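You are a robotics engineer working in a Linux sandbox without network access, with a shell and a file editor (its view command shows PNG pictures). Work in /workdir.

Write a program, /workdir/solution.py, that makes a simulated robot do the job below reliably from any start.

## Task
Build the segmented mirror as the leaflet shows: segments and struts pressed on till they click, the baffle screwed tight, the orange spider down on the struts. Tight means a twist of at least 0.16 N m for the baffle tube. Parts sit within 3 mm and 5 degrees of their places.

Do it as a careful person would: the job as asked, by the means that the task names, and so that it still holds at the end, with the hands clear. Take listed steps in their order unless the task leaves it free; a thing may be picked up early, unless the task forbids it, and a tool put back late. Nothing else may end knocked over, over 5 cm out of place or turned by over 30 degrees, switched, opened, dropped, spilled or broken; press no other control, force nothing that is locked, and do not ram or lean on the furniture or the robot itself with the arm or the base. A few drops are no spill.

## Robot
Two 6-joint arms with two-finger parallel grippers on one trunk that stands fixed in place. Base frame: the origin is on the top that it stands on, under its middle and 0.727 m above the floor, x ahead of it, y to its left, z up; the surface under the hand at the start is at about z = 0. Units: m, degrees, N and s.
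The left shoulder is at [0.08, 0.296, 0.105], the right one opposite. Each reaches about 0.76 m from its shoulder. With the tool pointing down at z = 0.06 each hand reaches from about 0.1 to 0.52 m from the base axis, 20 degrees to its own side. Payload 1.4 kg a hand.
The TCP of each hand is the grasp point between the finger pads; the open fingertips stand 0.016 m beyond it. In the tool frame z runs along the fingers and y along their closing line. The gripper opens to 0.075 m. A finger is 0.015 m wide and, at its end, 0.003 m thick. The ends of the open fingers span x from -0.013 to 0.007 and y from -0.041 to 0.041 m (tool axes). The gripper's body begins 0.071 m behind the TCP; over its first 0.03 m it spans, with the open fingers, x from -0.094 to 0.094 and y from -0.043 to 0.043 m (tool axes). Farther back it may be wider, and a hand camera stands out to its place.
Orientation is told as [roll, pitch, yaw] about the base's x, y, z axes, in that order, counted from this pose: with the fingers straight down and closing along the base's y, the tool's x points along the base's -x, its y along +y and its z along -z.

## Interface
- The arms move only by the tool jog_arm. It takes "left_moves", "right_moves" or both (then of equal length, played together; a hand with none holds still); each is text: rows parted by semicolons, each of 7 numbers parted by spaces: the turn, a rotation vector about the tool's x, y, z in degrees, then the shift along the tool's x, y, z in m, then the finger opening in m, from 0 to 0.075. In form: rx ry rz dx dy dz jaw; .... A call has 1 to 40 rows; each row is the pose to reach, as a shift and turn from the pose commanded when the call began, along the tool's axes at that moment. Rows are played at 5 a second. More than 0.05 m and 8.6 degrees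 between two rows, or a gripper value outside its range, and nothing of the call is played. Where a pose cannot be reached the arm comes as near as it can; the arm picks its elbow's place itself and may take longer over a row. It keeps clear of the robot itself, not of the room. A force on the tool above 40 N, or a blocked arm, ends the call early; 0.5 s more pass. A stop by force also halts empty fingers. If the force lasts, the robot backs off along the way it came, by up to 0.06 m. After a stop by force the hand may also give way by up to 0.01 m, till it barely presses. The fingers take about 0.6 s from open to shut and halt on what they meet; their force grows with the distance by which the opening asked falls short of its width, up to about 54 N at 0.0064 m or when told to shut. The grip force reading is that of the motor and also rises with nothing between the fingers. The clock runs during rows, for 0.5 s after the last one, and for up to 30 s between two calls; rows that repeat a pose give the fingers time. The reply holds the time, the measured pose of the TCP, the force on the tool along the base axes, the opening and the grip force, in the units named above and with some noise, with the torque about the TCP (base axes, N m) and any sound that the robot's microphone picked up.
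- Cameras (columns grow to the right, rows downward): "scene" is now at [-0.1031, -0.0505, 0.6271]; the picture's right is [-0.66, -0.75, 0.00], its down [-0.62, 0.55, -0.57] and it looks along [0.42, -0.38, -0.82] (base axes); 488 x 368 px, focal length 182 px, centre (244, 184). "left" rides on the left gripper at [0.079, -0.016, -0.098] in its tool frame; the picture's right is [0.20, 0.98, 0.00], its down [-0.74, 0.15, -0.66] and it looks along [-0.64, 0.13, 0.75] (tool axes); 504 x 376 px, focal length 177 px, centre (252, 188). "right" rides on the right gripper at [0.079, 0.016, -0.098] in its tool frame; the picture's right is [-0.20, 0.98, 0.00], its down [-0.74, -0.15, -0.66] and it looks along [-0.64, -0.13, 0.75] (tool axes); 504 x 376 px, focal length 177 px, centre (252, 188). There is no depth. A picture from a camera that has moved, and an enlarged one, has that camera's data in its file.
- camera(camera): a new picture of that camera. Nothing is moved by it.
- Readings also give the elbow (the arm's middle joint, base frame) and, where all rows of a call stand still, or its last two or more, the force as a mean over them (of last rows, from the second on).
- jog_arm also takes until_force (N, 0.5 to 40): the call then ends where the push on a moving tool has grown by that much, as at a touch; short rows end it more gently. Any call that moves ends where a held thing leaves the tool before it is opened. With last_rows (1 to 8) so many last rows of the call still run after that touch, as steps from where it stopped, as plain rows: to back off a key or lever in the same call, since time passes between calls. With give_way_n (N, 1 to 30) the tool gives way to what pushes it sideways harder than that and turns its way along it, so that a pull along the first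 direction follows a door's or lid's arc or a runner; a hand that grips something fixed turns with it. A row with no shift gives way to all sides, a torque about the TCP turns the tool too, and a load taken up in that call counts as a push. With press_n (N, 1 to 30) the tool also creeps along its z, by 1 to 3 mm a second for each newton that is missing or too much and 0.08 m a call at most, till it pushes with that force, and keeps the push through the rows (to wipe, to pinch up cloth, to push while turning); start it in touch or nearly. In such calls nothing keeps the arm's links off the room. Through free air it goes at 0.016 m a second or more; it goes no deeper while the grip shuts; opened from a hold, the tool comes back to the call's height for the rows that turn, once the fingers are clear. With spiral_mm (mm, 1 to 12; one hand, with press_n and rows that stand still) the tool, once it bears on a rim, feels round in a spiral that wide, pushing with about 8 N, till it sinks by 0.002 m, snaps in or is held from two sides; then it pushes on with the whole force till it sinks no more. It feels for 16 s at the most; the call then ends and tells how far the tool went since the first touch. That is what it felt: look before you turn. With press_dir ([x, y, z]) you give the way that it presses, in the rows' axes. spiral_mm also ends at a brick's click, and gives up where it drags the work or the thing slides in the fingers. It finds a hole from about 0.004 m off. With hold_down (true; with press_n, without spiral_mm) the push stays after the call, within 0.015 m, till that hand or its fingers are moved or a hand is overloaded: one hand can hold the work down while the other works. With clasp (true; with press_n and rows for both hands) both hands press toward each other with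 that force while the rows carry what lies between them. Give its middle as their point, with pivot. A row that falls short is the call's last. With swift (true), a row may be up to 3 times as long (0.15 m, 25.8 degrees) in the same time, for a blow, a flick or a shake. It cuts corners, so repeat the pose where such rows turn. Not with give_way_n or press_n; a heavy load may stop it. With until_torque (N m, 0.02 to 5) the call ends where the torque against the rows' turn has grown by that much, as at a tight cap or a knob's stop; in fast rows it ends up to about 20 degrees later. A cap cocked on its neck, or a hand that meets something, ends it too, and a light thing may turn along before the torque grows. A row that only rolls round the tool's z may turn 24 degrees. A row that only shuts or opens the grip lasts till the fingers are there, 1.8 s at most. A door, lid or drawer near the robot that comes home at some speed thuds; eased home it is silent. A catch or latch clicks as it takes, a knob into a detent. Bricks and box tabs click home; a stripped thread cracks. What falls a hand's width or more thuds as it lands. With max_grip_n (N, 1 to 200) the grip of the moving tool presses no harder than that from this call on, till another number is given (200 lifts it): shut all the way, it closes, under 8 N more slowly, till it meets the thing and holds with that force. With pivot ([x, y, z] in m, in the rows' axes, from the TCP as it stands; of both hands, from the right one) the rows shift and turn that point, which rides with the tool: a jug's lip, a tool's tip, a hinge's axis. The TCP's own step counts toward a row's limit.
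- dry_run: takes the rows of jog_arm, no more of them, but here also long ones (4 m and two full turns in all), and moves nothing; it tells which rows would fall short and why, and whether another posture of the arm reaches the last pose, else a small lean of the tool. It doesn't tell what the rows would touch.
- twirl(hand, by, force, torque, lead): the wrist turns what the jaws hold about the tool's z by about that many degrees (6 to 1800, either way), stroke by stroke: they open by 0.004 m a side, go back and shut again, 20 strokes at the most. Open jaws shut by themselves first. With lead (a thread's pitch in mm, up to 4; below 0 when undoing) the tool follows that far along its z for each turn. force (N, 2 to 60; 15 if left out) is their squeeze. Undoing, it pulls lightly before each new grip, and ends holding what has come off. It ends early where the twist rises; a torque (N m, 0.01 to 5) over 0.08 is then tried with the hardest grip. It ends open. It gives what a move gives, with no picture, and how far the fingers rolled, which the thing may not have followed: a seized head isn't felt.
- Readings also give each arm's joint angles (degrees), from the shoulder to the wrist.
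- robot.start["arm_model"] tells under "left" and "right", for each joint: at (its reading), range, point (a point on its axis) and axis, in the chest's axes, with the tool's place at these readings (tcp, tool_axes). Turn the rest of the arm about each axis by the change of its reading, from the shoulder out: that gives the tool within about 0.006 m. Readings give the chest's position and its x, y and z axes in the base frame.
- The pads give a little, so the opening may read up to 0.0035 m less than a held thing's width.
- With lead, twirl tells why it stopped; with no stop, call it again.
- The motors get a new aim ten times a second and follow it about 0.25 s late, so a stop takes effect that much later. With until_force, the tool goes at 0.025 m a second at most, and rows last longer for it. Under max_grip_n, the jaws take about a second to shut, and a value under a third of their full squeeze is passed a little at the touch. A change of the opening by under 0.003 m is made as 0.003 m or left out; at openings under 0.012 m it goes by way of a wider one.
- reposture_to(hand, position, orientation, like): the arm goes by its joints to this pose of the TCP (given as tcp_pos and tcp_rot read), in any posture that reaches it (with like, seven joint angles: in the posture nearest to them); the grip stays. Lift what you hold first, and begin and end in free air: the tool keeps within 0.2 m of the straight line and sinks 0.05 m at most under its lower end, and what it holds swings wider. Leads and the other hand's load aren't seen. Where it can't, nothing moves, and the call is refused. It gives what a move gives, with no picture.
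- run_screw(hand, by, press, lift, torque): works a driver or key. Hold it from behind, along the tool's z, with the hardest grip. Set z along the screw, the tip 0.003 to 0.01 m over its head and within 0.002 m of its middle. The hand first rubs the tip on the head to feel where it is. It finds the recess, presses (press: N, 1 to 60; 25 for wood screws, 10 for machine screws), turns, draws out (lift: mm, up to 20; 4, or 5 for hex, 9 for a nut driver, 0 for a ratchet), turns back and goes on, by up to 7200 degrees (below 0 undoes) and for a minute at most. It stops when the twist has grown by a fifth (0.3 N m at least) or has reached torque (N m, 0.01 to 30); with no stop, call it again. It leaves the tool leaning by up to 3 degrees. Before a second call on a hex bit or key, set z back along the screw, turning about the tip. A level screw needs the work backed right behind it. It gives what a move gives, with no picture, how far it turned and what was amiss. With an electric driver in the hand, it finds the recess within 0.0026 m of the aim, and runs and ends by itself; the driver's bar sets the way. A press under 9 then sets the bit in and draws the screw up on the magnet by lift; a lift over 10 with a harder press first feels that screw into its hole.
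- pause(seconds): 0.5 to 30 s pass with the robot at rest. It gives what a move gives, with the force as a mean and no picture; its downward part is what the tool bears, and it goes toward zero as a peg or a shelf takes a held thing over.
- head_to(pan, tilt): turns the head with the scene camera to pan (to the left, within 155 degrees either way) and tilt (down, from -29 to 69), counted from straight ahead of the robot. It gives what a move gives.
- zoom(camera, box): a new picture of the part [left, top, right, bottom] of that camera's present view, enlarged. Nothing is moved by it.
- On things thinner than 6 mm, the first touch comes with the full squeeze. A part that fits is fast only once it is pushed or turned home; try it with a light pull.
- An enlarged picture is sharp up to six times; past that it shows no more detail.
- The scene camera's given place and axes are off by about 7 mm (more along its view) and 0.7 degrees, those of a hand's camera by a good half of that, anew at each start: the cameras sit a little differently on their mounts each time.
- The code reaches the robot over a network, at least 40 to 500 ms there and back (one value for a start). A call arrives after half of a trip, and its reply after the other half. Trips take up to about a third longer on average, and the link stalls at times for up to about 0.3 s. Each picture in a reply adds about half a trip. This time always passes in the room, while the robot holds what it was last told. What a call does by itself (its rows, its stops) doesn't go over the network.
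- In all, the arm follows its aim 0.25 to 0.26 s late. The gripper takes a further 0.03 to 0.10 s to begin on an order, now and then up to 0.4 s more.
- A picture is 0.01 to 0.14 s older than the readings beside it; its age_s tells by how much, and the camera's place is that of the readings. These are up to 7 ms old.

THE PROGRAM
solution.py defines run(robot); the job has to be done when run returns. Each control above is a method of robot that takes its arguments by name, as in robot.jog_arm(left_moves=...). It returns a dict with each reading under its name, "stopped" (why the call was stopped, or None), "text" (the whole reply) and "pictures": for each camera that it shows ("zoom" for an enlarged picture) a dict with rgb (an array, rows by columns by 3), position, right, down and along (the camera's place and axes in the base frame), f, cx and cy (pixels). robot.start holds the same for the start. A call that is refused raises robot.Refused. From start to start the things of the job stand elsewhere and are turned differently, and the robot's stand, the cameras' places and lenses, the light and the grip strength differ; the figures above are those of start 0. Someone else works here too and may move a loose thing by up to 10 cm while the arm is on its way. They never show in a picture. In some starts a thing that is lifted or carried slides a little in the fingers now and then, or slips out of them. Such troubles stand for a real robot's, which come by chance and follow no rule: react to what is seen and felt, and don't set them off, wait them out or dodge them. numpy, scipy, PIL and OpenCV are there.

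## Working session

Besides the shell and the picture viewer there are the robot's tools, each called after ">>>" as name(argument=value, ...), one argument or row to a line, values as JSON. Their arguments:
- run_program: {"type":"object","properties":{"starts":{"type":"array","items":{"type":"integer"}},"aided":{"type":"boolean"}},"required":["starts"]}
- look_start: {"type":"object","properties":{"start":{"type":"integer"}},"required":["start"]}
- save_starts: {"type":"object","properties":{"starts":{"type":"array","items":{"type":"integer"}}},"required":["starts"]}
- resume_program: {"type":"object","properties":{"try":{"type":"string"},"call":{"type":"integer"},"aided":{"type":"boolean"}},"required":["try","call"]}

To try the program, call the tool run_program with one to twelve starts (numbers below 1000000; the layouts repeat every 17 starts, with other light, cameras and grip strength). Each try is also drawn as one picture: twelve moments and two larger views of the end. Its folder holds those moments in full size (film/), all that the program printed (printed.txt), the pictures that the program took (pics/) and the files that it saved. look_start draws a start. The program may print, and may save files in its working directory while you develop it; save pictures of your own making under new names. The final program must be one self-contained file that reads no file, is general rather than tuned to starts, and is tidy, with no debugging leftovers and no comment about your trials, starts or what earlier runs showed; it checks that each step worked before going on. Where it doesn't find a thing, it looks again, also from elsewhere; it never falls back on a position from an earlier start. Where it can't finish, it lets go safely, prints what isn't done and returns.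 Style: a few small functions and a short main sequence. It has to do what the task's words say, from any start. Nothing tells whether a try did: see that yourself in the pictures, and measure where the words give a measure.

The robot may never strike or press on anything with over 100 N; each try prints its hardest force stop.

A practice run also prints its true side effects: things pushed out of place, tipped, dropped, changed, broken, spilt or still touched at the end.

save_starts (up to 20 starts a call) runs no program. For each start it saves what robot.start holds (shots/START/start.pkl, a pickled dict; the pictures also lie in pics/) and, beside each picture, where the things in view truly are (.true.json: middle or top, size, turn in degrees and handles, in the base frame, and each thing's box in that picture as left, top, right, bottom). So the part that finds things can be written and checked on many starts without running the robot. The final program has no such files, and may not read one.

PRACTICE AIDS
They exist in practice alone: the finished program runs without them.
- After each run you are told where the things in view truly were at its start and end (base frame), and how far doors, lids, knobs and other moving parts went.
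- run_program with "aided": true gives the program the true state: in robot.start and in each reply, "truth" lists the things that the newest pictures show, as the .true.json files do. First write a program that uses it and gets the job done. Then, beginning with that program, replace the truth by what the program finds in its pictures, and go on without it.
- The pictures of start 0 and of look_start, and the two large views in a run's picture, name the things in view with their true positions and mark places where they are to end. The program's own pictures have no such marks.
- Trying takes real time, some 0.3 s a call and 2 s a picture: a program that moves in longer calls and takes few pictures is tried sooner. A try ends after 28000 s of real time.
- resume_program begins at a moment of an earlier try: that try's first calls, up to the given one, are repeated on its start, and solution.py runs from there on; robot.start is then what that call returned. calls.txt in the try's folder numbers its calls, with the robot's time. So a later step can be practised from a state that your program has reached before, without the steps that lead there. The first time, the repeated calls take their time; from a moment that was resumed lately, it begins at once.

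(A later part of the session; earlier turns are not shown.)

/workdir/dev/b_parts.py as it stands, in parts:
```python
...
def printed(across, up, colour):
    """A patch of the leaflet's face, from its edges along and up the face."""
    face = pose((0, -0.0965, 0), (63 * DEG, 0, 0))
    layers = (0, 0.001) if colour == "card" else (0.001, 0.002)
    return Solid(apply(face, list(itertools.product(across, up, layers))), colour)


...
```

```bash
cd /workdir; cat > tmp/brief.sh <<'E'
# usage: brief.sh runprefix : the notable lines of each log
for d in /workdir/runs/$1_start*; do echo "=== $(basename $d) last: $(grep checkpoint $d/log.txt | tail -1)"; grep -E "trying again|FAILED|SLID|LOST|spiral|stopped|reach" $d/log.txt | grep -v "torque grew" | cut -c1-${2:-200} | uniq | head -${3:-10}; head -c 1500 $d/printed.txt | tail -12; done
E
sh tmp/brief.sh 019 230
```

```text
=== 019_start0 last: == checkpoint 5 call 247 clock 316.9
   . 271.0 tool [ 392.7 -167.8  127.9] [-10.44 -11.99  76.93] F [0.2 0.1 0. ] w 0.0 37.3 ['stopped in row 5 (right hand): the held thing left the tool; the commanded pose is now the measured one']
the arm was stopped on its way; trying again
      LOST at [ 396.4 -165.4  109.7] [  2.5  -10.33 -15.21] [{'name': 'mirror segment', 'centre': [-0.014, -0.18, 0.008], 'size': [0.05, 0.058, 0.016], 'yaw': 178.0, 'tilt': 0, 'foot_top_z': [0.0, 0.016]}, {'name': 'mirror segment
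no mirror segment can be gripped; trying again
FAILED the mirror segment could not be put on
=== 019_start13 last: == checkpoint 0 call 52 clock 72.4
no mirror segment can be gripped; trying again
FAILED the mirror segment could not be put on
=== 019_start2 last: == checkpoint 11 call 509 clock 662.0
    held [-0.2 -0.1  0.6] [ 0.34 -0.01  0.25] 0.82 68 | [-0.2 -0.1  0.6] [ 0.18 -1.05  0.14] 0.90 75 | SLID
=== 019_start3 last: == checkpoint 4 call 192 clock 303.2
the mirror segment was not where it had been; trying again
no mirror segment can be gripped; trying again
FAILED the mirror segment could not be put on
=== 019_start5 last: == checkpoint 5 call 199 clock 264.1
   . 271.3 tool [125.6 172.6  76.1] [   0.1    -9.67 -109.04] F [1.6 0.1 2.2] w 0.0643 0.1 ["left hand out of reach, approached as far as the arm can: row 3 (row 3: the arm would meet the robot's body; short by 0.012 m and 0.0 deg
the hand was stopped on its way to the mirror segment; trying again
   . 275.1 tool [124.8 173.8  76.7] [  -0.09   -9.88 -108.75] F [0.4 0.5 1. ] w 0.0643 0.0 ["left hand out of reach, approached as far as the arm can: row 2 (row 2: the arm would meet the robot's body; short by 0.004 m and 0.0 deg
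the hand was stopped on its way to the mirror segment; trying again
   . 279.0 tool [124.5 173.8  76.9] [  -0.19   -9.88 -108.75] F [ 0.1  2.7 -1.2] w 0.0643 0.0 ["left hand out of reach, approached as far as the arm can: row 2 (row 2: the arm would meet the robot's body; short by 0.003 m and 0.0 
the hand was stopped on its way to the mirror segment; trying again
   . 282.9 tool [122.7 174.3  76.8] [   0.09  -10.3  -108.56] F [0.9 0.5 2.1] w 0.0643 0.0 ["left hand out of reach, approached as far as the arm can: row 2 (row 2: the arm would meet the robot's body; short by 0.004 m and 0.0 deg
the hand was stopped on its way to the mirror segment; trying again
   . 286.8 tool [125.6 173.   76.8] [   0.1   -10.29 -107.96] F [-0.7 -0.2  2.1] w 0.0643 0.0 ["left hand out of reach, approached as far as the arm can: row 2 (row 2: the arm would meet the robot's body; short by 0.004 m and 0.0 
the hand was stopped on its way to the mirror segment; trying again
=== 019_start6 last: == checkpoint 4 call 187 clock 276.9
   . 286.3 tool [ 221.7 -248.1   37.2] [ 0.06 -9.78 38.75] F [ 1.3 -0.9  2.6] w 0.0644 0.1 ["right hand out of reach, approached as far as the arm can: row 3 (row 3: the arm would meet the robot's body; short by 0.005 m and 0.0 de
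the hand was stopped on its way to the mirror segment; trying again
   . 294.9 tool [ 222.6 -248.5   33.5] [ 0.17 -9.98 38.55] F [ 0.1 -0.9  2.2] w 0.0644 0.0 ["right hand out of reach, approached as far as the arm can: row 4 (row 4: the arm would meet the robot's body; short by 0.01 m and 0.0 deg
the hand was stopped on its way to the mirror segment; trying again
   . 302.4 tool [ 222.7 -248.4   34.8] [ 0.17 -9.98 38.75] F [-0.2 -0.4  1.6] w 0.0644 0.1 ["right hand out of reach, approached as far as the arm can: row 4 (row 4: the arm would meet the robot's body; short by 0.01 m and 0.0 deg
the hand was stopped on its way to the mirror segment; trying again
   . 315.6 tool [ 223.4 -247.5   31.5] [ -0.24 -10.09  38.55] F [ 0.  -0.1  1.7] w 0.0644 0.1 ["right hand out of reach, approached as far as the arm can: row 4 (row 4: the arm would meet the robot's body; short by 0.008 m and 0.0
the hand was stopped on its way to the mirror segment; trying again
   . 323.3 tool [ 224.2 -246.5   26.3] [ 0.25 -9.87 38.35] F [-3.6 -0.7 -1.2] w 0.0644 0.2 ["right hand out of reach, approached as far as the arm can: row 5 (row 5: the arm would meet the robot's body; short by 0.006 m and 0.0 de
the hand was stopped on its way to the mirror segment; trying again
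```

```bash
cd /workdir && ls && wc -l dev/*.py && cat dev/mk.sh && cat tmp/e.py
```

```text
dev
pics
runs
shots
solution.py
start0
tmp
  134 dev/a_geom.py
   86 dev/b_parts.py
   73 dev/ba.py
    5 dev/build.py
  199 dev/c_vision.py
   26 dev/cal0.py
  248 dev/d_arm.py
   17 dev/dbg.py
   58 dev/e_plan.py
   10 dev/emu.py
   46 dev/exp_base.py
  185 dev/f_find.py
   69 dev/fingerba.py
  290 dev/g_job.py
   40 dev/geo.py
   33 dev/kin.py
    8 dev/tr.py
   30 dev/vis0.py
   69 dev/z_log.py
 1626 total
cd /workdir && python3 dev/build.py dev/a_geom.py dev/b_parts.py dev/c_vision.py dev/d_arm.py dev/e_plan.py dev/f_find.py dev/g_job.py dev/z_log.py ${1:-tmp/e.py} && python3 -c "import solution"
RESUME=None
LAST=11
def run(robot):
    global VERB; VERB=False
    robot=ROBOT[0]=Counting(robot); b=None
    try:
        if RESUME: b=resume(robot,*RESUME); first=RESUME[1]
        else:
            b=Bench(robot); first=0
            b.find_backplate(); b.calibrate(); print('errors',np.round(b.arm.error[:12]/DEG,2),np.round(b.arm.error[12:]*1e3,1))
            b.survey({FULL_RACK:1,SEGMENT:6,BAFFLE:1,SPIDER:1}); truth_check(b)
        for k in range(first,LAST):
            checkpoint(b,k); mount(b,*STEPS[k])
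        checkpoint(b,LAST)
    except Trouble as t: print('FAILED',t)
    finally:
        save(error=b.arm and b.arm.error,mount=b.arm and b.arm.mount,plate=b.plate)
```

```bash
cd /workdir && cat dev/a_geom.py dev/b_parts.py dev/c_vision.py
```

```text
"""Builds the segmented mirror with the arm that stands nearest to its backplate.

Every part is found in pictures by fitting its outline, is measured again in the fingers,
and is then set on its place as the hand camera sees it. Lengths are in metres.
"""
import copy
import itertools
import re
from dataclasses import dataclass

import cv2
import numpy as np
from scipy import ndimage
from scipy.optimize import least_squares
from scipy.spatial import ConvexHull
from scipy.spatial.transform import Rotation

DEG = np.pi / 180
UP = np.array([0.0, 0.0, 1.0])
inv = np.linalg.inv
norm = np.linalg.norm


# ---------------------------------------------------------------- poses

def pose(shift=(0, 0, 0), turn=(0, 0, 0)):
    """A 4x4 pose from a shift and a rotation vector."""
    T = np.eye(4)
    T[:3, :3] = cv2.Rodrigues(np.array(turn, float))[0]
    T[:3, 3] = shift
    return T


def upright(place, yaw=0.0):
    return pose(place, (0, 0, yaw))


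def turned(T, *degrees):
    """A pose turned about its own z by each of these angles."""
    return [T @ upright((0, 0, 0), angle * DEG) for angle in degrees]


def grid(span, step, axes=((1, 0, 0), (0, 1, 0))):
    """Shifts that fill a square."""
    marks = np.arange(-span, span + 1e-9, step)
    return np.array(list(itertools.product(marks, marks))) @ axes


def raised(T, height):
    return pose((0, 0, height)) @ T


def turn_of(T):
    return Rotation.from_matrix(T[..., :3, :3]).as_rotvec()


def yaw_of(T):
    return np.arctan2(T[1, 0], T[0, 0])


def tilt_of(T):
    return np.arccos(np.clip(T[2, 2], -1, 1))


def bearing(v):
    return np.arctan2(v[1], v[0])


def polar(radius, angle, z=0.0):
    return np.array([radius * np.cos(angle), radius * np.sin(angle), z])


def wrapped(angle, period=2 * np.pi):
    return (angle + period / 2) % period - period / 2


def apply(T, points):
    return np.asarray(points) @ T[:3, :3].T + T[:3, 3]


def apart(A, B):
    """The level distance between two poses."""
    return norm(A[:2, 3] - B[:2, 3])


# ---------------------------------------------------------------- shapes

class Solid:
    """A convex piece of a thing. Its colour tells how its outline shows; None only hides."""

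    def __init__(self, corners, colour=None):
        self.corners, self.colour = np.array(corners, float), colour
        self.planes = np.unique(ConvexHull(self.corners).equations.round(7), axis=0)
        self.middle = self.corners.mean(0)
        self.radius = norm(self.corners - self.middle, axis=1).max()

    def gap(self, points):
        """How far points lie outside, at the least."""
        return (points @ self.planes[:, :3].T + self.planes[:, 3]).max(-1)

    def depth(self, origin, rays):
        """How far along each ray the solid begins; infinite where it is missed."""
        slope = rays @ self.planes[:, :3].T
        reach = -(self.planes[:, :3] @ origin + self.planes[:, 3]) / (slope + 1e-12)
        enter = np.where(slope < 0, reach, 0).max(1)
        return np.where(enter < np.where(slope >= 0, reach, np.inf).min(1), enter, np.inf)


def lathe(profile, colour=None, at=(0, 0, 0), sides=24, phase=0.0):
    """A solid round a vertical axis, from (radius, height) pairs."""
    angles = phase + np.arange(sides) * 2 * np.pi / sides
    return Solid([polar(r, a, z) + at for r, z in profile for a in angles], colour)


def rod(radius, bottom, top, colour=None, **more):
    return lathe([(radius, bottom), (radius, top)], colour, **more)


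def block(xs, ys, zs, colour=None, yaw=0.0):
    return Solid(apply(upright((0, 0, 0), yaw), list(itertools.product(xs, ys, zs))), colour)


def box_round(T, solids, margin):
    """The corners of a box round a thing."""
    corners = np.vstack([solid.corners for solid in solids])
    return apply(T, list(itertools.product(*zip(corners.min(0) - margin, corners.max(0) + margin))))


def placed(T, solids):
    return [Solid(apply(T, solid.corners), solid.colour) for solid in solids]


def row_of_balls(a, b, radius, count):
    return [(*p, radius) for p in np.linspace(a, b, count)]
from a_geom import *  #dev


# ---------------------------------------------------------------- the kit

# The backplate's x axis points to the socket that is nearest to the leaflet.
PLATE_TOP = 0.029
PEGS = [upright(polar(0.052, a * DEG, 0.003), a * DEG) for a in range(-90, 270, 60)]
SOCKETS = [upright(polar(0.090, a * DEG, 0.001)) for a in (0, 120, 240)]
PLATE = [rod(0.1049, -0.0089, -0.0011, "white", sides=48), rod(0.011, 0, 0.012)]
for spot in (peg[:3, 3] * (1, 1, 0) for peg in PEGS):
    PLATE += [rod(0.01495, -0.0003, 0.003, "dark", at=spot), rod(0.008, 0, 0.011, at=spot, sides=6)]
for spot in (socket[:3, 3] * (1, 1, 0) for socket in SOCKETS):
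    PLATE += [rod(0.010, 0, 0.0178, at=spot), rod(0.0062, 0.0179, 0.018, "dark", at=spot)]

HEXAGON = [lathe([(0.0283, 0), (0.02872, 0.0004), (0.02872, 0.0157), (0.0284, 0.016)], "gold", sides=6, phase=30 * DEG)]
TUBE = [lathe([(0.017, 0), (0.0174, 0.032), (0.0174, 0.055), (0.0164, 0.056)], "dark")]
STICK = [rod(0.0058, 0, 0.018), rod(0.0058, 0.018, 0.108, "dark"), rod(0.0058, 0.108, 0.1145, "white"),
         rod(0.0033, 0.1145, 0.128, sides=12)]
STAR = [lathe([(0.016, 0), (0.016, 0.025), (0.0142, 0.027)], "orange")]
for arm_angle in (0, 120 * DEG, 240 * DEG):
    STAR += [block((0.012, 0.083), (-0.0019, 0.0019), (0, 0.0085), "orange", arm_angle),
             rod(0.0091, 0, 0.0082, "orange", at=polar(0.09, arm_angle))]

CUPS = [pose((x, 0, 0.005)) for x in (-0.05, 0, 0.05)]
RACK = [block((-0.084, 0.084), (-0.0235, 0.0235), (0, 0.005), "blue")]
RACK += [rod(0.0119, 0, 0.024, "blue", at=cup[:3, 3]) for cup in CUPS]


def printed(across, up, colour):
    """A patch of the leaflet's face, from its edges along and up the face."""
    face = pose((0, -0.0965, 0), (63 * DEG, 0, 0))
    layers = (0, 0.001) if colour == "card" else (0.001, 0.002)
    return Solid(apply(face, list(itertools.product(across, up, layers))), colour)


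TENT = [Solid([(x, y, z) for x in (-0.21, 0.21) for y, z in ((-0.0965, 0), (0.0965, 0), (0.039, 0.266))])]
PAGE = [printed((-0.21, 0.21), (0, 0.297), "card"), printed((-0.197, 0.088), (0.272, 0.291), "dark")]
PAGE += [printed((x - 0.026, x + 0.026), (y - 0.016, y + 0.016), "gold") for x, y in (
    (-0.038, 0.208), (0.050, 0.200), (0.149, 0.189), (-0.151, 0.042), (-0.048, 0.042), (0.052, 0.056), (0.151, 0.064))]


@dataclass(eq=False)
class Kind:
    """A kind of thing, with what it takes to find it."""
    name: str
    solids: list
    turns: int          # how many of its turns about its upright axis look alike; 24 if it is round
    colour: str         # from afar it is a patch of this colour,
    height: float       # at this height
    size: float         # and of about this radius
    yaw_step: float     # in degrees, when it is searched for


@dataclass(eq=False)
class Part(Kind):
    """A kind of part, with what it takes to grip it and to put it on."""
    balls: list
    width: float
    headings: range     # of the hand, in the part's axes
    tilts: tuple        # of the hand, the best first
    grip_height: float  # of the fingertips
    standoff: float     # how far back from there the hand is well clear of it
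    lead: float         # how far above its place it first meets what it goes on


ANY_HEADING = range(0, 360, 15)
BACKPLATE = Kind("backplate", PLATE, 3, "white", PLATE_TOP, 0.08, 5)
FULL_RACK = Kind("strut rack", RACK + [s for cup in CUPS for s in placed(cup, STICK)], 2, "dark", 0.03, 0.04, 6)
SEGMENT = Part("mirror segment", HEXAGON, 6, "gold", 0.012, 0.025, 15,
               [(*polar(0.02, a * DEG, 0.008), 0.01) for a in range(30, 390, 60)],
               0.050, range(30, 390, 60), (10, 0, 20, 30), 0.0055, 0.065, 0.008)
BAFFLE = Part("baffle tube", TUBE, 24, "dark", 0.03, 0.02, 360, row_of_balls((0, 0, 0.015), (0, 0, 0.04), 0.02, 3),
              0.035, ANY_HEADING, (0,), 0.036, 0.06, 0.012)
STRUT = Part("strut", STICK, 24, "dark", 0.006, 0.01, 360, row_of_balls((0, 0, 0.006), (0, 0, 0.122), 0.007, 12),
             0.012, ANY_HEADING, (20, 30, 10, 40), 0.07, 0.085, 0.018)
SPIDER = Part("spider", STAR, 3, "orange", 0.02, 0.02, 4,
              [b for a in (0, 120, 240) for b in row_of_balls((0, 0, 0.008), polar(0.09, a * DEG, 0.005), 0.01, 7)],
              0.032, ANY_HEADING, (20, 10, 30), 0.013, 0.05, 0.014)


# The work place: the bench's top and the wall in the backplate's axes, the robot's mast in its own.
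BENCH_TOP = [block((-0.33, 0.37), (-1, 1), (-0.1, -PLATE_TOP))]
WALL = [block((0.42, 0.6), (-1, 1), (-0.1, 1))]
MAST = [rod(0.055, 0, 0.04), Solid([polar(0.03, a) + at for a in range(7) for at in ((0, 0, 0), (-0.12, 0, 0.5))])]
ARM_FOOT = [rod(0.05, 0, 0.09), block((-0.04, 0.04), (-0.105, 0.105), (0, 0.006))]
from a_geom import *  #dev


# ---------------------------------------------------------------- fitting shapes to pictures

class View:
    """A picture with its camera's pose, and the bodies (pose, solids) that may hide things."""

    def __init__(self, picture, camera, bodies=()):
        self.rgb = np.asarray(picture["rgb"], np.float32)
        self.f, self.centre = picture["f"], np.array([picture["cx"], picture["cy"]]) - 0.5
        self.camera, self.bodies = camera, list(bodies)
        red, green, blue = self.channels = cv2.split(cv2.GaussianBlur(self.rgb, (0, 0), 0.7))
        self.cues = {"dark": -np.maximum(np.maximum(red, green), blue) / 128,
                     "white": red / 128, "blue": -red / 128,
                     "gold": 2 * (red - blue) / (red + blue + 60),
                     "orange": 3 * (red - np.maximum(green, blue)) / (red + green + 60)}
        self.cues["card"] = self.cues["gold"]

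    def unhidden(self):
        bare = copy.copy(self)
        bare.bodies = []
        return bare

    def pixels(self, points):
        local = (np.asarray(points) - self.camera[:3, 3]) @ self.camera[:3, :3]
        return self.f * local[..., :2] / np.maximum(local[..., 2:], 1e-3) + self.centre

    def rays(self, pixels):
        flat = (pixels - self.centre) / self.f
        return np.c_[flat, np.ones(len(flat))] @ self.camera[:3, :3].T

    def inside(self, pixels, margin=0):
        size = np.array(self.rgb.shape[1::-1]) - 1
        return ((pixels >= margin) & (pixels <= size - margin)).all(-1)

    def first_hit(self, pixels, bodies):
        """For each pixel the nearest solid of these bodies (or None), and its depth."""
        rays = self.rays(pixels)
        hit, depth = np.full(len(rays), None), np.full(len(rays), np.inf)
        for T, solids in bodies:
            origin, local = apply(inv(T), self.camera[:3, 3]), rays @ T[:3, :3]
            for solid in solids:
                d = solid.depth(origin, local)
                hit[d < depth], depth = solid, np.minimum(depth, d)
        return hit, depth


def told_camera(picture):
    T = np.eye(4)
    axes = np.array([picture["right"], picture["down"], picture["along"]]).T
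    T[:3, :3], T[:3, 3] = Rotation.from_matrix(axes).as_matrix(), picture["position"]
    return T


def photograph(robot, camera, whole, points=None):
    """A new picture, enlarged as far as these points stay in it. whole is the camera's full view."""
    size = np.array(whole.rgb.shape[1::-1])
    pixels = np.clip([(0, 0), size] if points is None else whole.pixels(points), 0, size)
    half = size / 2 * max((np.ptp(pixels, axis=0) / size).max(), 1 / 6)
    if half[0] > 0.42 * size[0]:
        return robot.camera(camera=camera)["pictures"][camera]
    middle = np.clip((pixels.min(0) + pixels.max(0)) / 2, half, size - half)
    box = [int(round(edge)) for edge in (*(middle - half), *(middle + half))]
    return robot.zoom(camera=camera, box=box)["pictures"]["zoom"]


def silhouette(view, T, solid, spacing):
    """Evenly spaced points of a solid's outline, with their outward directions in the picture."""
    world = apply(T, solid.corners)
    if ((world - view.camera[:3, 3]) @ view.camera[:3, 2]).min() < 0.005:
        return np.zeros((0, 3)), np.zeros((0, 2))
    flat = view.pixels(world)
    loop = cv2.convexHull(flat.astype(np.float32), returnPoints=False)[:, 0]
    loop = np.r_[loop, loop[0]]
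    sides = np.diff(flat[loop], axis=0)
    run = np.r_[0, np.cumsum(norm(sides, axis=1) + 1e-9)]
    marks = np.linspace(0, run[-1], int(np.clip(run[-1] / spacing, 12, 200)), endpoint=False)
    side = np.searchsorted(run, marks, "right") - 1
    share = ((marks - run[side]) / np.diff(run)[side])[:, None]
    points = solid.corners[loop[side]] * (1 - share) + solid.corners[loop[side + 1]] * share
    return points, sides[side][:, ::-1] * (1, -1) / np.diff(run)[side, None]


def outline(view, T, solids, spacing=3, margin=2.0):
    """The part of a thing's outline that should show: points, outward directions, colours."""
    pieces = [(s, *silhouette(view, T, s, spacing)) for s in solids if s.colour]
    owner = np.concatenate([np.full(len(p), s) for s, p, _ in pieces])
    points, out = np.vstack([p[1] for p in pieces]), np.vstack([p[2] for p in pieces])
    world = apply(T, points)
    keep = view.inside(view.pixels(world), 3)
    owner, points, out, world = owner[keep], points[keep], out[keep], world[keep]
    pixels, bodies = view.pixels(world), [(T, solids), *view.bodies]
    within, _ = view.first_hit(pixels - out * min(margin, 1.0), bodies)
    beyond, depth = view.first_hit(pixels + out * margin, bodies)
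    own_depth = (world - view.camera[:3, 3]) @ view.camera[:3, 2]
    colour = np.array([s.colour for s in owner], object)
    behind = np.array([s.colour if s else "" for s in beyond], object)
    keep = (within == owner) & (depth > own_depth - 0.006) & (behind != colour)
    return points[keep], out[keep], colour[keep]


def sample(image, pixels):
    return ndimage.map_coordinates(image, [pixels[..., 1], pixels[..., 0]], order=1, mode="nearest")


def profiles(view, colours, pixels):
    """The colour cue of each outline point at its own pixels (first axis: the points)."""
    values = np.zeros(pixels.shape[:-1])
    for colour in set(colours):
        values[colours == colour] = sample(view.cues[colour], pixels[colours == colour])
    return values


def edges(view, pixels, out, colours, reach):
    """How far out from each pixel its colour ends, and whether such an edge is there."""
    steps = np.arange(-reach - 2.5, reach + 2.6, 0.5)
    across = pixels[:, None] + steps[:, None] * out[:, None]
    values, steps = profiles(view, colours, across), steps[2:-2]
    drop = values[:, :-4] - values[:, 4:]
    rows = np.arange(len(drop))[:, None]
    best = (drop * (1 - 0.4 * (steps / (reach + 0.5)) ** 2))[:, 3:-3].argmax(1)[:, None] + 3
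    found = (drop[rows, best] > np.maximum(drop[rows, best + (-1, 1)] - 0.01, 0.06)).all(1)
    rgb = np.stack([sample(channel, across) for channel in view.channels], -1)
    change = norm(rgb[:, :-4] - rgb[:, 4:], axis=2)
    best += change[rows, best + np.arange(-2, 3)].argmax(1)[:, None] - 2
    a, b, c = change[rows, best + (-1, 0, 1)].T
    return steps[best[:, 0]] + 0.5 * np.clip(0.5 * (c - a) / np.maximum(2 * b - a - c, 1e-6), -0.5, 0.5), found


@dataclass
class Fit:
    pose: np.ndarray
    share: float    # of the outline that should show, the part that lies on an edge
    count: float    # outline points that lie on an edge


def strength(found):
    return found.share * max(found.count, 0)


def fit(views, guess, solids, spread, reach=0.004):
    """Move a thing from a guess until its outline lies on the edges in the views.

    spread tells how far it may be off, in its own axes: three shifts, then three turns.
    """
    x, spread = np.zeros(6), np.array(spread, float)
    moved = lambda y: guess @ pose(y[:3] * spread[:3], y[3:] * spread[3:])
    for narrowing in (1, 0.7, 0.45, 0.25, 0.1, 0):
        slopes, gaps, scales, expected = [], [], [], 0
        for view in views:
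            T = moved(x)
            span = max(2.0, narrowing * reach * view.f / norm(T[:3, 3] - view.camera[:3, 3]))
            points, out, colours = outline(view, T, solids)
            pixels = view.pixels(apply(T, points))
            gap, found = edges(view, pixels, out, colours, span)
            nudged = [view.pixels(apply(moved(x + 0.01 * e), points)) for e in np.eye(6)]
            slopes.append(((np.array(nudged) - pixels) * out).sum(2).T[found] / 0.01)
            gaps.append(gap[found])
            scales.append(np.full(found.sum(), span / 2))
            expected += len(points)
        slope, gap, scale = np.vstack(slopes), np.concatenate(gaps), np.concatenate(scales)
        step = np.zeros(6)
        for _ in range(6):
            weight = 1.5 / (1 + ((gap - slope @ step) / scale) ** 2)
            step = np.linalg.solve(slope.T * weight @ slope + np.eye(6), slope.T * weight @ gap - x)
        x += step
    count = int((abs(gap - slope @ step) < 1.2).sum())
    return Fit(moved(x), count / max(expected, 1), count)


def slide(view, guesses, solids, shifts, band=0.003):
    """The guess, with one of the shifts, at which a thing's colours match best."""
    band = max(1.5, band * view.f / norm(guesses[0][:3, 3] - view.camera[:3, 3]))
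    best = Fit(guesses[0], 0, 0)
    for T in guesses:
        points, out, colours = outline(view, T, solids, spacing=max(3, band))
        pixels = view.pixels(apply(T, points)[:, None] + shifts)
        drop = (profiles(view, colours, pixels - band * out[:, None])
                - profiles(view, colours, pixels + band * out[:, None]))
        votes = (np.tanh(drop / 0.3) * view.inside(pixels)).sum(0)
        found = Fit(pose(shifts[votes.argmax()]) @ T, votes.max() / max(len(points), 1), votes.max())
        best = max(best, found, key=strength)
    return best


def spots(view, colour, height, size, centre, radius):
    """Places round a centre where a patch of this colour and size stands out, the plainest first."""
    pitch = 0.004
    axis = np.arange(-radius, radius, pitch)
    grid = np.stack(np.broadcast_arrays(centre[0] + axis[:, None], centre[1] + axis, height), -1)
    pixels = view.pixels(grid)
    top = sample(view.cues[colour], pixels)
    contrast = ndimage.gaussian_filter(top, 0.5 * size / pitch) - ndimage.gaussian_filter(top, size / pitch)
    peaks = (contrast == ndimage.maximum_filter(contrast, int(2 * size / pitch))) & (contrast > 0.02)
    peaks &= view.inside(pixels) & (np.hypot(axis[:, None], axis) < radius)
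    places = grid[peaks][np.argsort(-contrast[peaks])]
    in_front = view.first_hit(view.pixels(places), view.bodies)[1]
    return places[in_front > (places - view.camera[:3, 3]) @ view.camera[:3, 2]] * (1, 1, 0)
```

```bash
cd /workdir && cat dev/d_arm.py dev/e_plan.py
```

```text
from c_vision import *  #dev
from b_parts import *  #dev


# ---------------------------------------------------------------- the arm

OPEN = 0.075
JOINTS = [0, 1, 3, 4, 5, 6]
POINTING_DOWN = pose(turn=(0, np.pi, 0))


class Trouble(Exception):
    """A step did not work out."""


def finger_level(height, jaw, side):
    """The corners of a finger's cross-section at a height above its tip."""
    thick = np.interp(height, [0, 0.027, 0.076], [0.0029, 0.007, 0.0259])
    return [(x, side * (jaw / 2 + y), 0.014 - height)
            for x in (0.0055 + 0.031 * height, -0.0068 - 0.86 * height)
            for y in (0.043 * height - 0.0002, thick)]


def hand_solids(jaw, colour=None):
    pieces = [(0, 0.027, colour), (0.027, 0.055, colour), (0.055, 0.082, None)]
    fingers = [Solid(finger_level(a, jaw, side) + finger_level(b, jaw, side), c)
               for side in (1, -1) for a, b, c in pieces]
    return fingers + [block((-0.094, 0.012), (-0.055, 0.055), (-0.17, -0.06))]


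def hand_balls(jaw, camera):
    """Balls (x, y, z, radius) that fill the hand, in the tool's axes."""
    balls = row_of_balls((-0.044, 0, -0.11), (-0.044, 0, -0.17), 0.033, 3)
    balls += row_of_balls((-0.02, camera[1], -0.11), camera + (0, 0, -0.008), 0.009, 7)
    balls += [(*(camera + (0.005, 0, -0.006)), 0.019)]
    for y in (-0.036, -0.012, 0.012, 0.036):
        balls += row_of_balls((-0.078, y, -0.082), (-0.004, y, -0.082), 0.018, 5)
    for side, height in itertools.product((1, -1), (0.002, 0.01, 0.019, 0.03, 0.043, 0.057, 0.072)):
        corners = np.array(finger_level(height, jaw, side))
        radius = abs(corners[1, 1] - corners[0, 1]) / 2 + 0.0005
        front, back = corners[:2].mean(0) - (radius / 2, 0, 0), corners[2:].mean(0) + (radius, 0, 0)
        balls += row_of_balls(front, back, radius, 3 + int(height / 0.015))
    return np.array(balls)


class Chain:
    """The kinematics of one arm, for many postures at once."""

    def __init__(self, start, side):
        model, chest = start["arm_model"][side], np.array(start["chest position"])
        self.rest, self.limits = np.radians(model["at"])[JOINTS], np.radians(model["range"])[JOINTS]
        self.points, axes = np.array(model["point"])[JOINTS] + chest, np.array(model["axis"])[JOINTS]
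        self.axes = axes / norm(axes, axis=1)[:, None]
        self.home = pose(model["tcp"] + chest, Rotation.from_matrix(model["tool_axes"]).inv().as_rotvec())
        self.base = self.points[0] * (1, 1, 0)

    def frames(self, q):
        """The tool's poses, and the joints' points and axes."""
        q = np.atleast_2d(q)
        R, shift, points, axes = np.tile(np.eye(3), (len(q), 1, 1)), np.zeros((len(q), 3)), [], []
        for point, axis, angle in zip(self.points, self.axes, (q - self.rest).T[:, :, None, None]):
            points.append(R @ point + shift)
            axes.append(R @ axis)
            K = np.cross(np.eye(3), axis)
            R = R @ (np.eye(3) + np.sin(angle) * K + (1 - np.cos(angle)) * K @ K)
            shift = points[-1] - R @ point
        T = np.tile(np.eye(4), (len(q), 1, 1))
        T[:, :3, :3], T[:, :3, 3] = R, shift
        return T @ self.home, np.stack(points, 1), np.stack(axes, 1)

    def solve(self, goals, seed=None):
        """Postures for the poses, and whether each pose is reached."""
        goals = np.reshape(goals, (-1, 4, 4))
        q = np.tile(np.radians([0, 15, 100, 45, 90, 0]) if seed is None else seed, (len(goals), 1))
        if seed is None:
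            wrist = goals[:, :3] @ (-0.044, 0, -0.17, 1) - self.base
            way = np.arctan2(wrist[:, 1], wrist[:, 0]) - bearing(self.points[3] - self.base)
            q[:, 0] = self.rest[0] + way * self.axes[0, 2]
        for _ in range(30):
            T, points, axes = self.frames(q)
            miss = np.c_[goals[:, :3, 3] - T[:, :3, 3], 0.1 * turn_of(goals @ inv(T))]
            if abs(miss).max() < 1e-6:
                break
            slope = np.concatenate([np.cross(axes, T[:, None, :3, 3] - points), 0.1 * axes], 2)
            step = np.linalg.solve(slope @ slope.swapaxes(1, 2) + 1e-5 * np.eye(6), slope @ miss[..., None])
            q = q + step[..., 0] / np.maximum(1, abs(step).max(1) / 0.5)
        return q, norm(miss, axis=1) < 2e-4

    def burden(self, q):
        """The torque of the arm's own weight on each joint."""
        _, points, axes = self.frames(q)
        load = np.zeros(points.shape[:2])
        for joint, mass, centre in ((1, 1.4, points[:, 1:3].mean(1)), (2, 1.0, points[:, 2:4].mean(1)),
                                    (3, 0.5, points[:, 4]), (5, 0.9, points[:, 5] - 0.03 * axes[:, 5] * self.axes[5, 2])):
            moment = np.cross(centre[:, None] - points[:, :joint + 1], -9.8 * mass * UP)
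            load[:, :joint + 1] += (moment * axes[:, :joint + 1]).sum(2)
        return load


class Arm:
    """One arm, moved by where its tool truly is: its readings are put right by what it has seen."""

    def __init__(self, robot, side):
        self.robot, self.side, self.chain = robot, side, Chain(robot.start, side)
        self.error, self.sightings, self.heard = np.zeros(18), [], []
        self.q, self.jaw = self.chain.rest, OPEN
        self.note(robot.start)
        self.aim = self.read
        self.lens = robot.start["pictures"][side]
        self.told_mount = self.mount = inv(self.read) @ told_camera(self.lens)

    def note(self, reply):
        self.reply = reply
        turn = Rotation.from_euler("xyz", reply[self.side + "_tcp_rot"], degrees=True).as_rotvec()
        self.read = pose(reply[self.side + "_tcp_pos"], turn) @ POINTING_DOWN
        self.width = reply[self.side + "_gripper_width"]
        self.force = np.array(reply[self.side + "_contact_force"])
        self.take_posture(self.read, np.radians(reply[self.side + "_joint angles"])[JOINTS])
        self.heard += re.findall(r"heard: (.*)", reply["text"])
        return reply

    def take_posture(self, read, seed):
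        self.read_q = self.chain.solve(read, seed)[0][0]
        self.q = self.read_q + self.offsets(self.read_q)[0]
        self.tool = self.chain.frames(self.q)[0][0]

    def offsets(self, q, error=None):
        """How far the joints truly stand from their readings."""
        error = self.error if error is None else error
        return error[:6] + error[6:12] * self.chain.burden(q)

    def motor_angles(self, q):
        return q - self.offsets(q - self.offsets(q))

    def reaches(self, goals, seed=None):
        """Postures for the poses, and whether each lies well within the joints' ranges."""
        q, ok = self.chain.solve(goals, seed)
        room = abs(self.motor_angles(q) - self.chain.limits.mean(1)) - np.ptp(self.chain.limits, axis=1) / 2
        return q, ok & (room.max(1) < -2 * DEG) & (q[:, 2] > 22 * DEG)

    def calibrate(self, plate):
        """Fit the joints' errors and the backplate's pose to all sightings of the backplate."""
        q, seen = (np.array(column) for column in zip(*self.sightings))
        doubt = np.r_[np.array([0.7, 1.5, 1.5, 3, 3, 3, 0.1, 0.15, 0.2, 0.5, 0.5, 0.1]) * DEG,
                      [0.001] * 3, [0.4 * DEG] * 3]

        def misfit(x):
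            error = x[:18] * doubt
            cameras = self.chain.frames(q + self.offsets(q, error))[0] @ pose(error[12:15], error[15:]) @ self.mount
            miss = inv(moved(x)) @ cameras @ seen
            return np.r_[miss[:, :3, 3].ravel() / 0.0007, turn_of(miss).ravel() / (0.25 * DEG), x[:18]]

        moved = lambda x: upright(np.r_[plate[:2, 3] + 0.01 * x[18:20], PLATE_TOP], yaw_of(plate) + 0.01 * x[20])
        x = least_squares(misfit, np.r_[self.error / doubt, 0, 0, 0], loss="soft_l1", f_scale=3, max_nfev=12).x
        self.error = x[:18] * doubt
        self.take_posture(self.read, self.read_q)
        return moved(x)

    def tool_at(self, read_q):
        return self.chain.frames(read_q + self.offsets(read_q))[0][0]

    def camera(self, read_q=None):
        tool = self.tool if read_q is None else self.tool_at(read_q)
        return tool @ pose(self.error[12:15], self.error[15:]) @ self.mount

    def find_fingers(self):
        """Learn where the hand camera truly sits from the outline of the open fingers."""
        fingers = hand_solids(self.width, "dark")
        view = self.look(apply(self.tool, [(x, y, 0) for x in (-0.025, 0.025) for y in (-0.06, 0.06)]))
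        view.camera, view.bodies = self.mount, []
        rough = max((slide(view, [pose(UP * z)], fingers, grid(0.012, 0.0015), 0.001)
                     for z in np.arange(-0.012, 0.013, 0.003)), key=lambda match: match.share)
        seen = fit([view], rough.pose, fingers, [0.004] * 3 + [1e-5] * 3, 0.002)
        print("    fingers", fmt(seen.pose), rough.share, seen.share)  #dbg
        if seen.share > 0.4:
            self.mount = inv(seen.pose) @ self.mount

    def send(self, aims, **options):
        """Play commanded poses as rows; tell whether they were played to the end."""
        for first in range(0, len(aims), 40):
            part = aims[first:first + 40]
            rows = [np.r_[turn_of(T) / DEG, T[:3, 3], self.jaw] for T in inv(self.aim) @ part]
            text = ";".join(" ".join(f"{value:.5f}" for value in row) for row in rows)
            reply = self.note(self.robot.jog_arm(**{self.side + "_moves": text}, **options))
            short = bool(reply["stopped"]) or "out of reach" in reply["text"]
            self.aim = self.read if short or "press_n" in options else part[-1]
            if short:
                return False
        return True

    def follow(self, postures, pace=1.0, **options):
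        """Go through the postures, starting and stopping gently."""
        line = np.vstack([np.linspace(a, b, 25) for a, b in zip([self.q, *postures], postures)])
        T = self.chain.frames(line)[0]
        hops = inv(T[:-1]) @ T[1:]
        effort = np.maximum(norm(hops[:, :3, 3], axis=1) / 0.03, norm(turn_of(hops), axis=1) / (6 * DEG))
        run = np.r_[0, np.cumsum(effort / pace + 1e-9)]
        count = int(run[-1]) + 3
        speeds = np.minimum(np.minimum(np.arange(count) + 1, np.arange(count, 0, -1)), 3)
        marks = np.cumsum(np.r_[speeds, 0]) / speeds.sum() * run[-1]
        q = np.array([np.interp(marks, run, joint) for joint in line.T]).T
        arrived = self.send(self.chain.frames(self.motor_angles(q))[0], **options)
        lag = inv(self.aim) @ self.read
        if norm(lag[:3, 3]) > 0.006 or norm(turn_of(lag)) > 2 * DEG:
            self.aim = self.read
        return arrived

    def line(self, goal, count=6):
        """Postures along the straight way to a pose."""
        hop = inv(self.tool) @ goal
        shares = np.arange(1, count + 1) / count
        return self.chain.solve([self.tool @ pose(s * hop[:3, 3], s * turn_of(hop)) for s in shares], self.q)[0]

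    def shift(self, goal, pace=0.5, **options):
        return self.follow(self.line(goal), pace, **options)

    def settle(self, goal, point=(0, 0, 0), within=0.0005):
        """Work off the joints' friction until a point that rides with the tool is where it should be."""
        for _ in range(8):
            miss = inv(self.tool) @ goal
            shift, turn = apply(miss, point) - point, turn_of(miss)
            if norm(shift) < within and norm(turn) < 0.5 * DEG:
                break
            turn = turn * (norm(turn) > 0.35 * DEG)
            step = pose(point + shift, turn) @ pose(np.negative(point))
            self.send([self.aim @ step] * 2)

    def grip(self, jaw, **options):
        self.jaw = jaw
        return self.send([self.aim] * 3, **options)

    def solids(self):
        """The whole arm, roughly, in the base's axes."""
        joints = self.chain.frames(self.q)[1][0, 1:]
        cube = 0.04 * np.array(list(itertools.product((-1, 1), repeat=3)))
        links = [Solid(np.vstack([a + cube, b + cube])) for a, b in zip(joints, joints[1:])]
        return links + placed(self.tool, hand_solids(self.jaw) + [block((0, 0.1), (-0.035, 0.035), (-0.125, -0.085))])

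    def look(self, points=None, bodies=()):
        """A picture from the hand camera, enlarged round these points if any are given."""
        picture = photograph(self.robot, self.side, View(self.lens, self.camera()), points)
        self.take_posture(told_camera(picture) @ inv(self.told_mount), self.read_q)
        return View(picture, self.camera(), [(self.tool, hand_solids(self.width)), *bodies])


def grasp_pose(tip, heading, tilt=0.0):
    """The tool's pose with the middle of its fingertips at a point, leaning out along a heading."""
    return upright(tip, heading) @ pose(turn=(0, -tilt, 0)) @ POINTING_DOWN @ pose((0.0006, 0, -0.014))
from d_arm import *  #dev


# ---------------------------------------------------------------- keeping clear

def clearance(arm, postures, balls, bodies):
    """For each posture, the least room between the bodies and the arm with these balls at its tool."""
    T, joints, _ = arm.chain.frames(postures)
    links = np.concatenate([np.linspace(joints[:, k], joints[:, k + 1], n, axis=1)
                            for k, n in ((1, 6), (2, 6), (3, 2))], 1)[:, 3:]
    centres = np.concatenate([balls[:, :3] @ T[:, :3, :3].swapaxes(1, 2) + T[:, None, :3, 3], links], 1)
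    radii = np.broadcast_to(np.r_[balls[:, 3], [0.045] * links.shape[1]], centres.shape[:2])
    room = np.full(radii.shape, 0.05)
    for place, solids in bodies:
        local = apply(inv(place), centres)
        for solid in solids:
            near = ((local - solid.middle) ** 2).sum(2) < (solid.radius + radii + 0.05) ** 2
            room[near] = np.minimum(room[near], solid.gap(local[near]) - radii[near])
    return room.min(1)


def ways(arm, goal):
    """Ways to a posture, the shortest first: straight, or with the arm drawn in or up as it swings."""
    drawn = [grasp_pose(arm.chain.base + polar(r, 0, z), 0, tilt * DEG)
             for r in (0.11, 0.16, 0.22, 0.28, 0.35, 0.42, 0.5) for z in (0.06, 0.09, 0.12, 0.15, 0.19, 0.24, 0.3)
             for tilt in (0, 20, 40, 60)]
    folds, ok = arm.reaches(drawn)
    options = [[goal]]
    for fold in folds[ok]:
        first, last = (np.r_[q[0], fold[1:5], q[5]] for q in (arm.q, goal))
        options += [[(first + last) / 2, goal], [first, goal], [last, goal], [first, last, goal]]
    length = lambda way: norm(np.diff([arm.q, *way], axis=0) * (1, 1, 1, 0.6, 0.6, 0.3), axis=1).sum()
    return sorted(options, key=length)


def route(arm, goal, balls, bodies, margin=0.025):
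    """A way to a posture that keeps a margin from the bodies, or as much of it as its ends do."""
    ends = clearance(arm, [arm.q, goal], balls, bodies) - 0.002
    options = ways(arm, goal)
    for wanted in (margin, margin / 3):
        for way in options:
            for hop in (12 * DEG, 2 * DEG):
                line = np.vstack([np.linspace(a, b, 2 + int(abs(b - a).max() / hop))
                                  for a, b in zip([arm.q, *way], way)])
                gone = np.array([abs(line - end).max(1) for end in (arm.q, goal)])
                needed = np.minimum((ends[:, None] + 0.02 * gone).min(0), wanted)
                if (clearance(arm, line, balls, bodies) < needed).any():
                    break
            else:
                return way
    raise Trouble("no clear way for the arm")


def draw_in(arm):
    """Lift the hand and draw it straight back toward its shoulder."""
    radius = norm(arm.tool[:2, 3] - arm.chain.base[:2])
    folds = arm.reaches([grasp_pose(arm.chain.base + (r, 0, 0.165), 0, 15 * DEG) for r in (radius - 0.015, 0.17)])[0]
    arm.follow([np.r_[arm.q[0], fold[1:5], arm.q[5] * share] for fold, share in zip(folds, (1, 0))])
```

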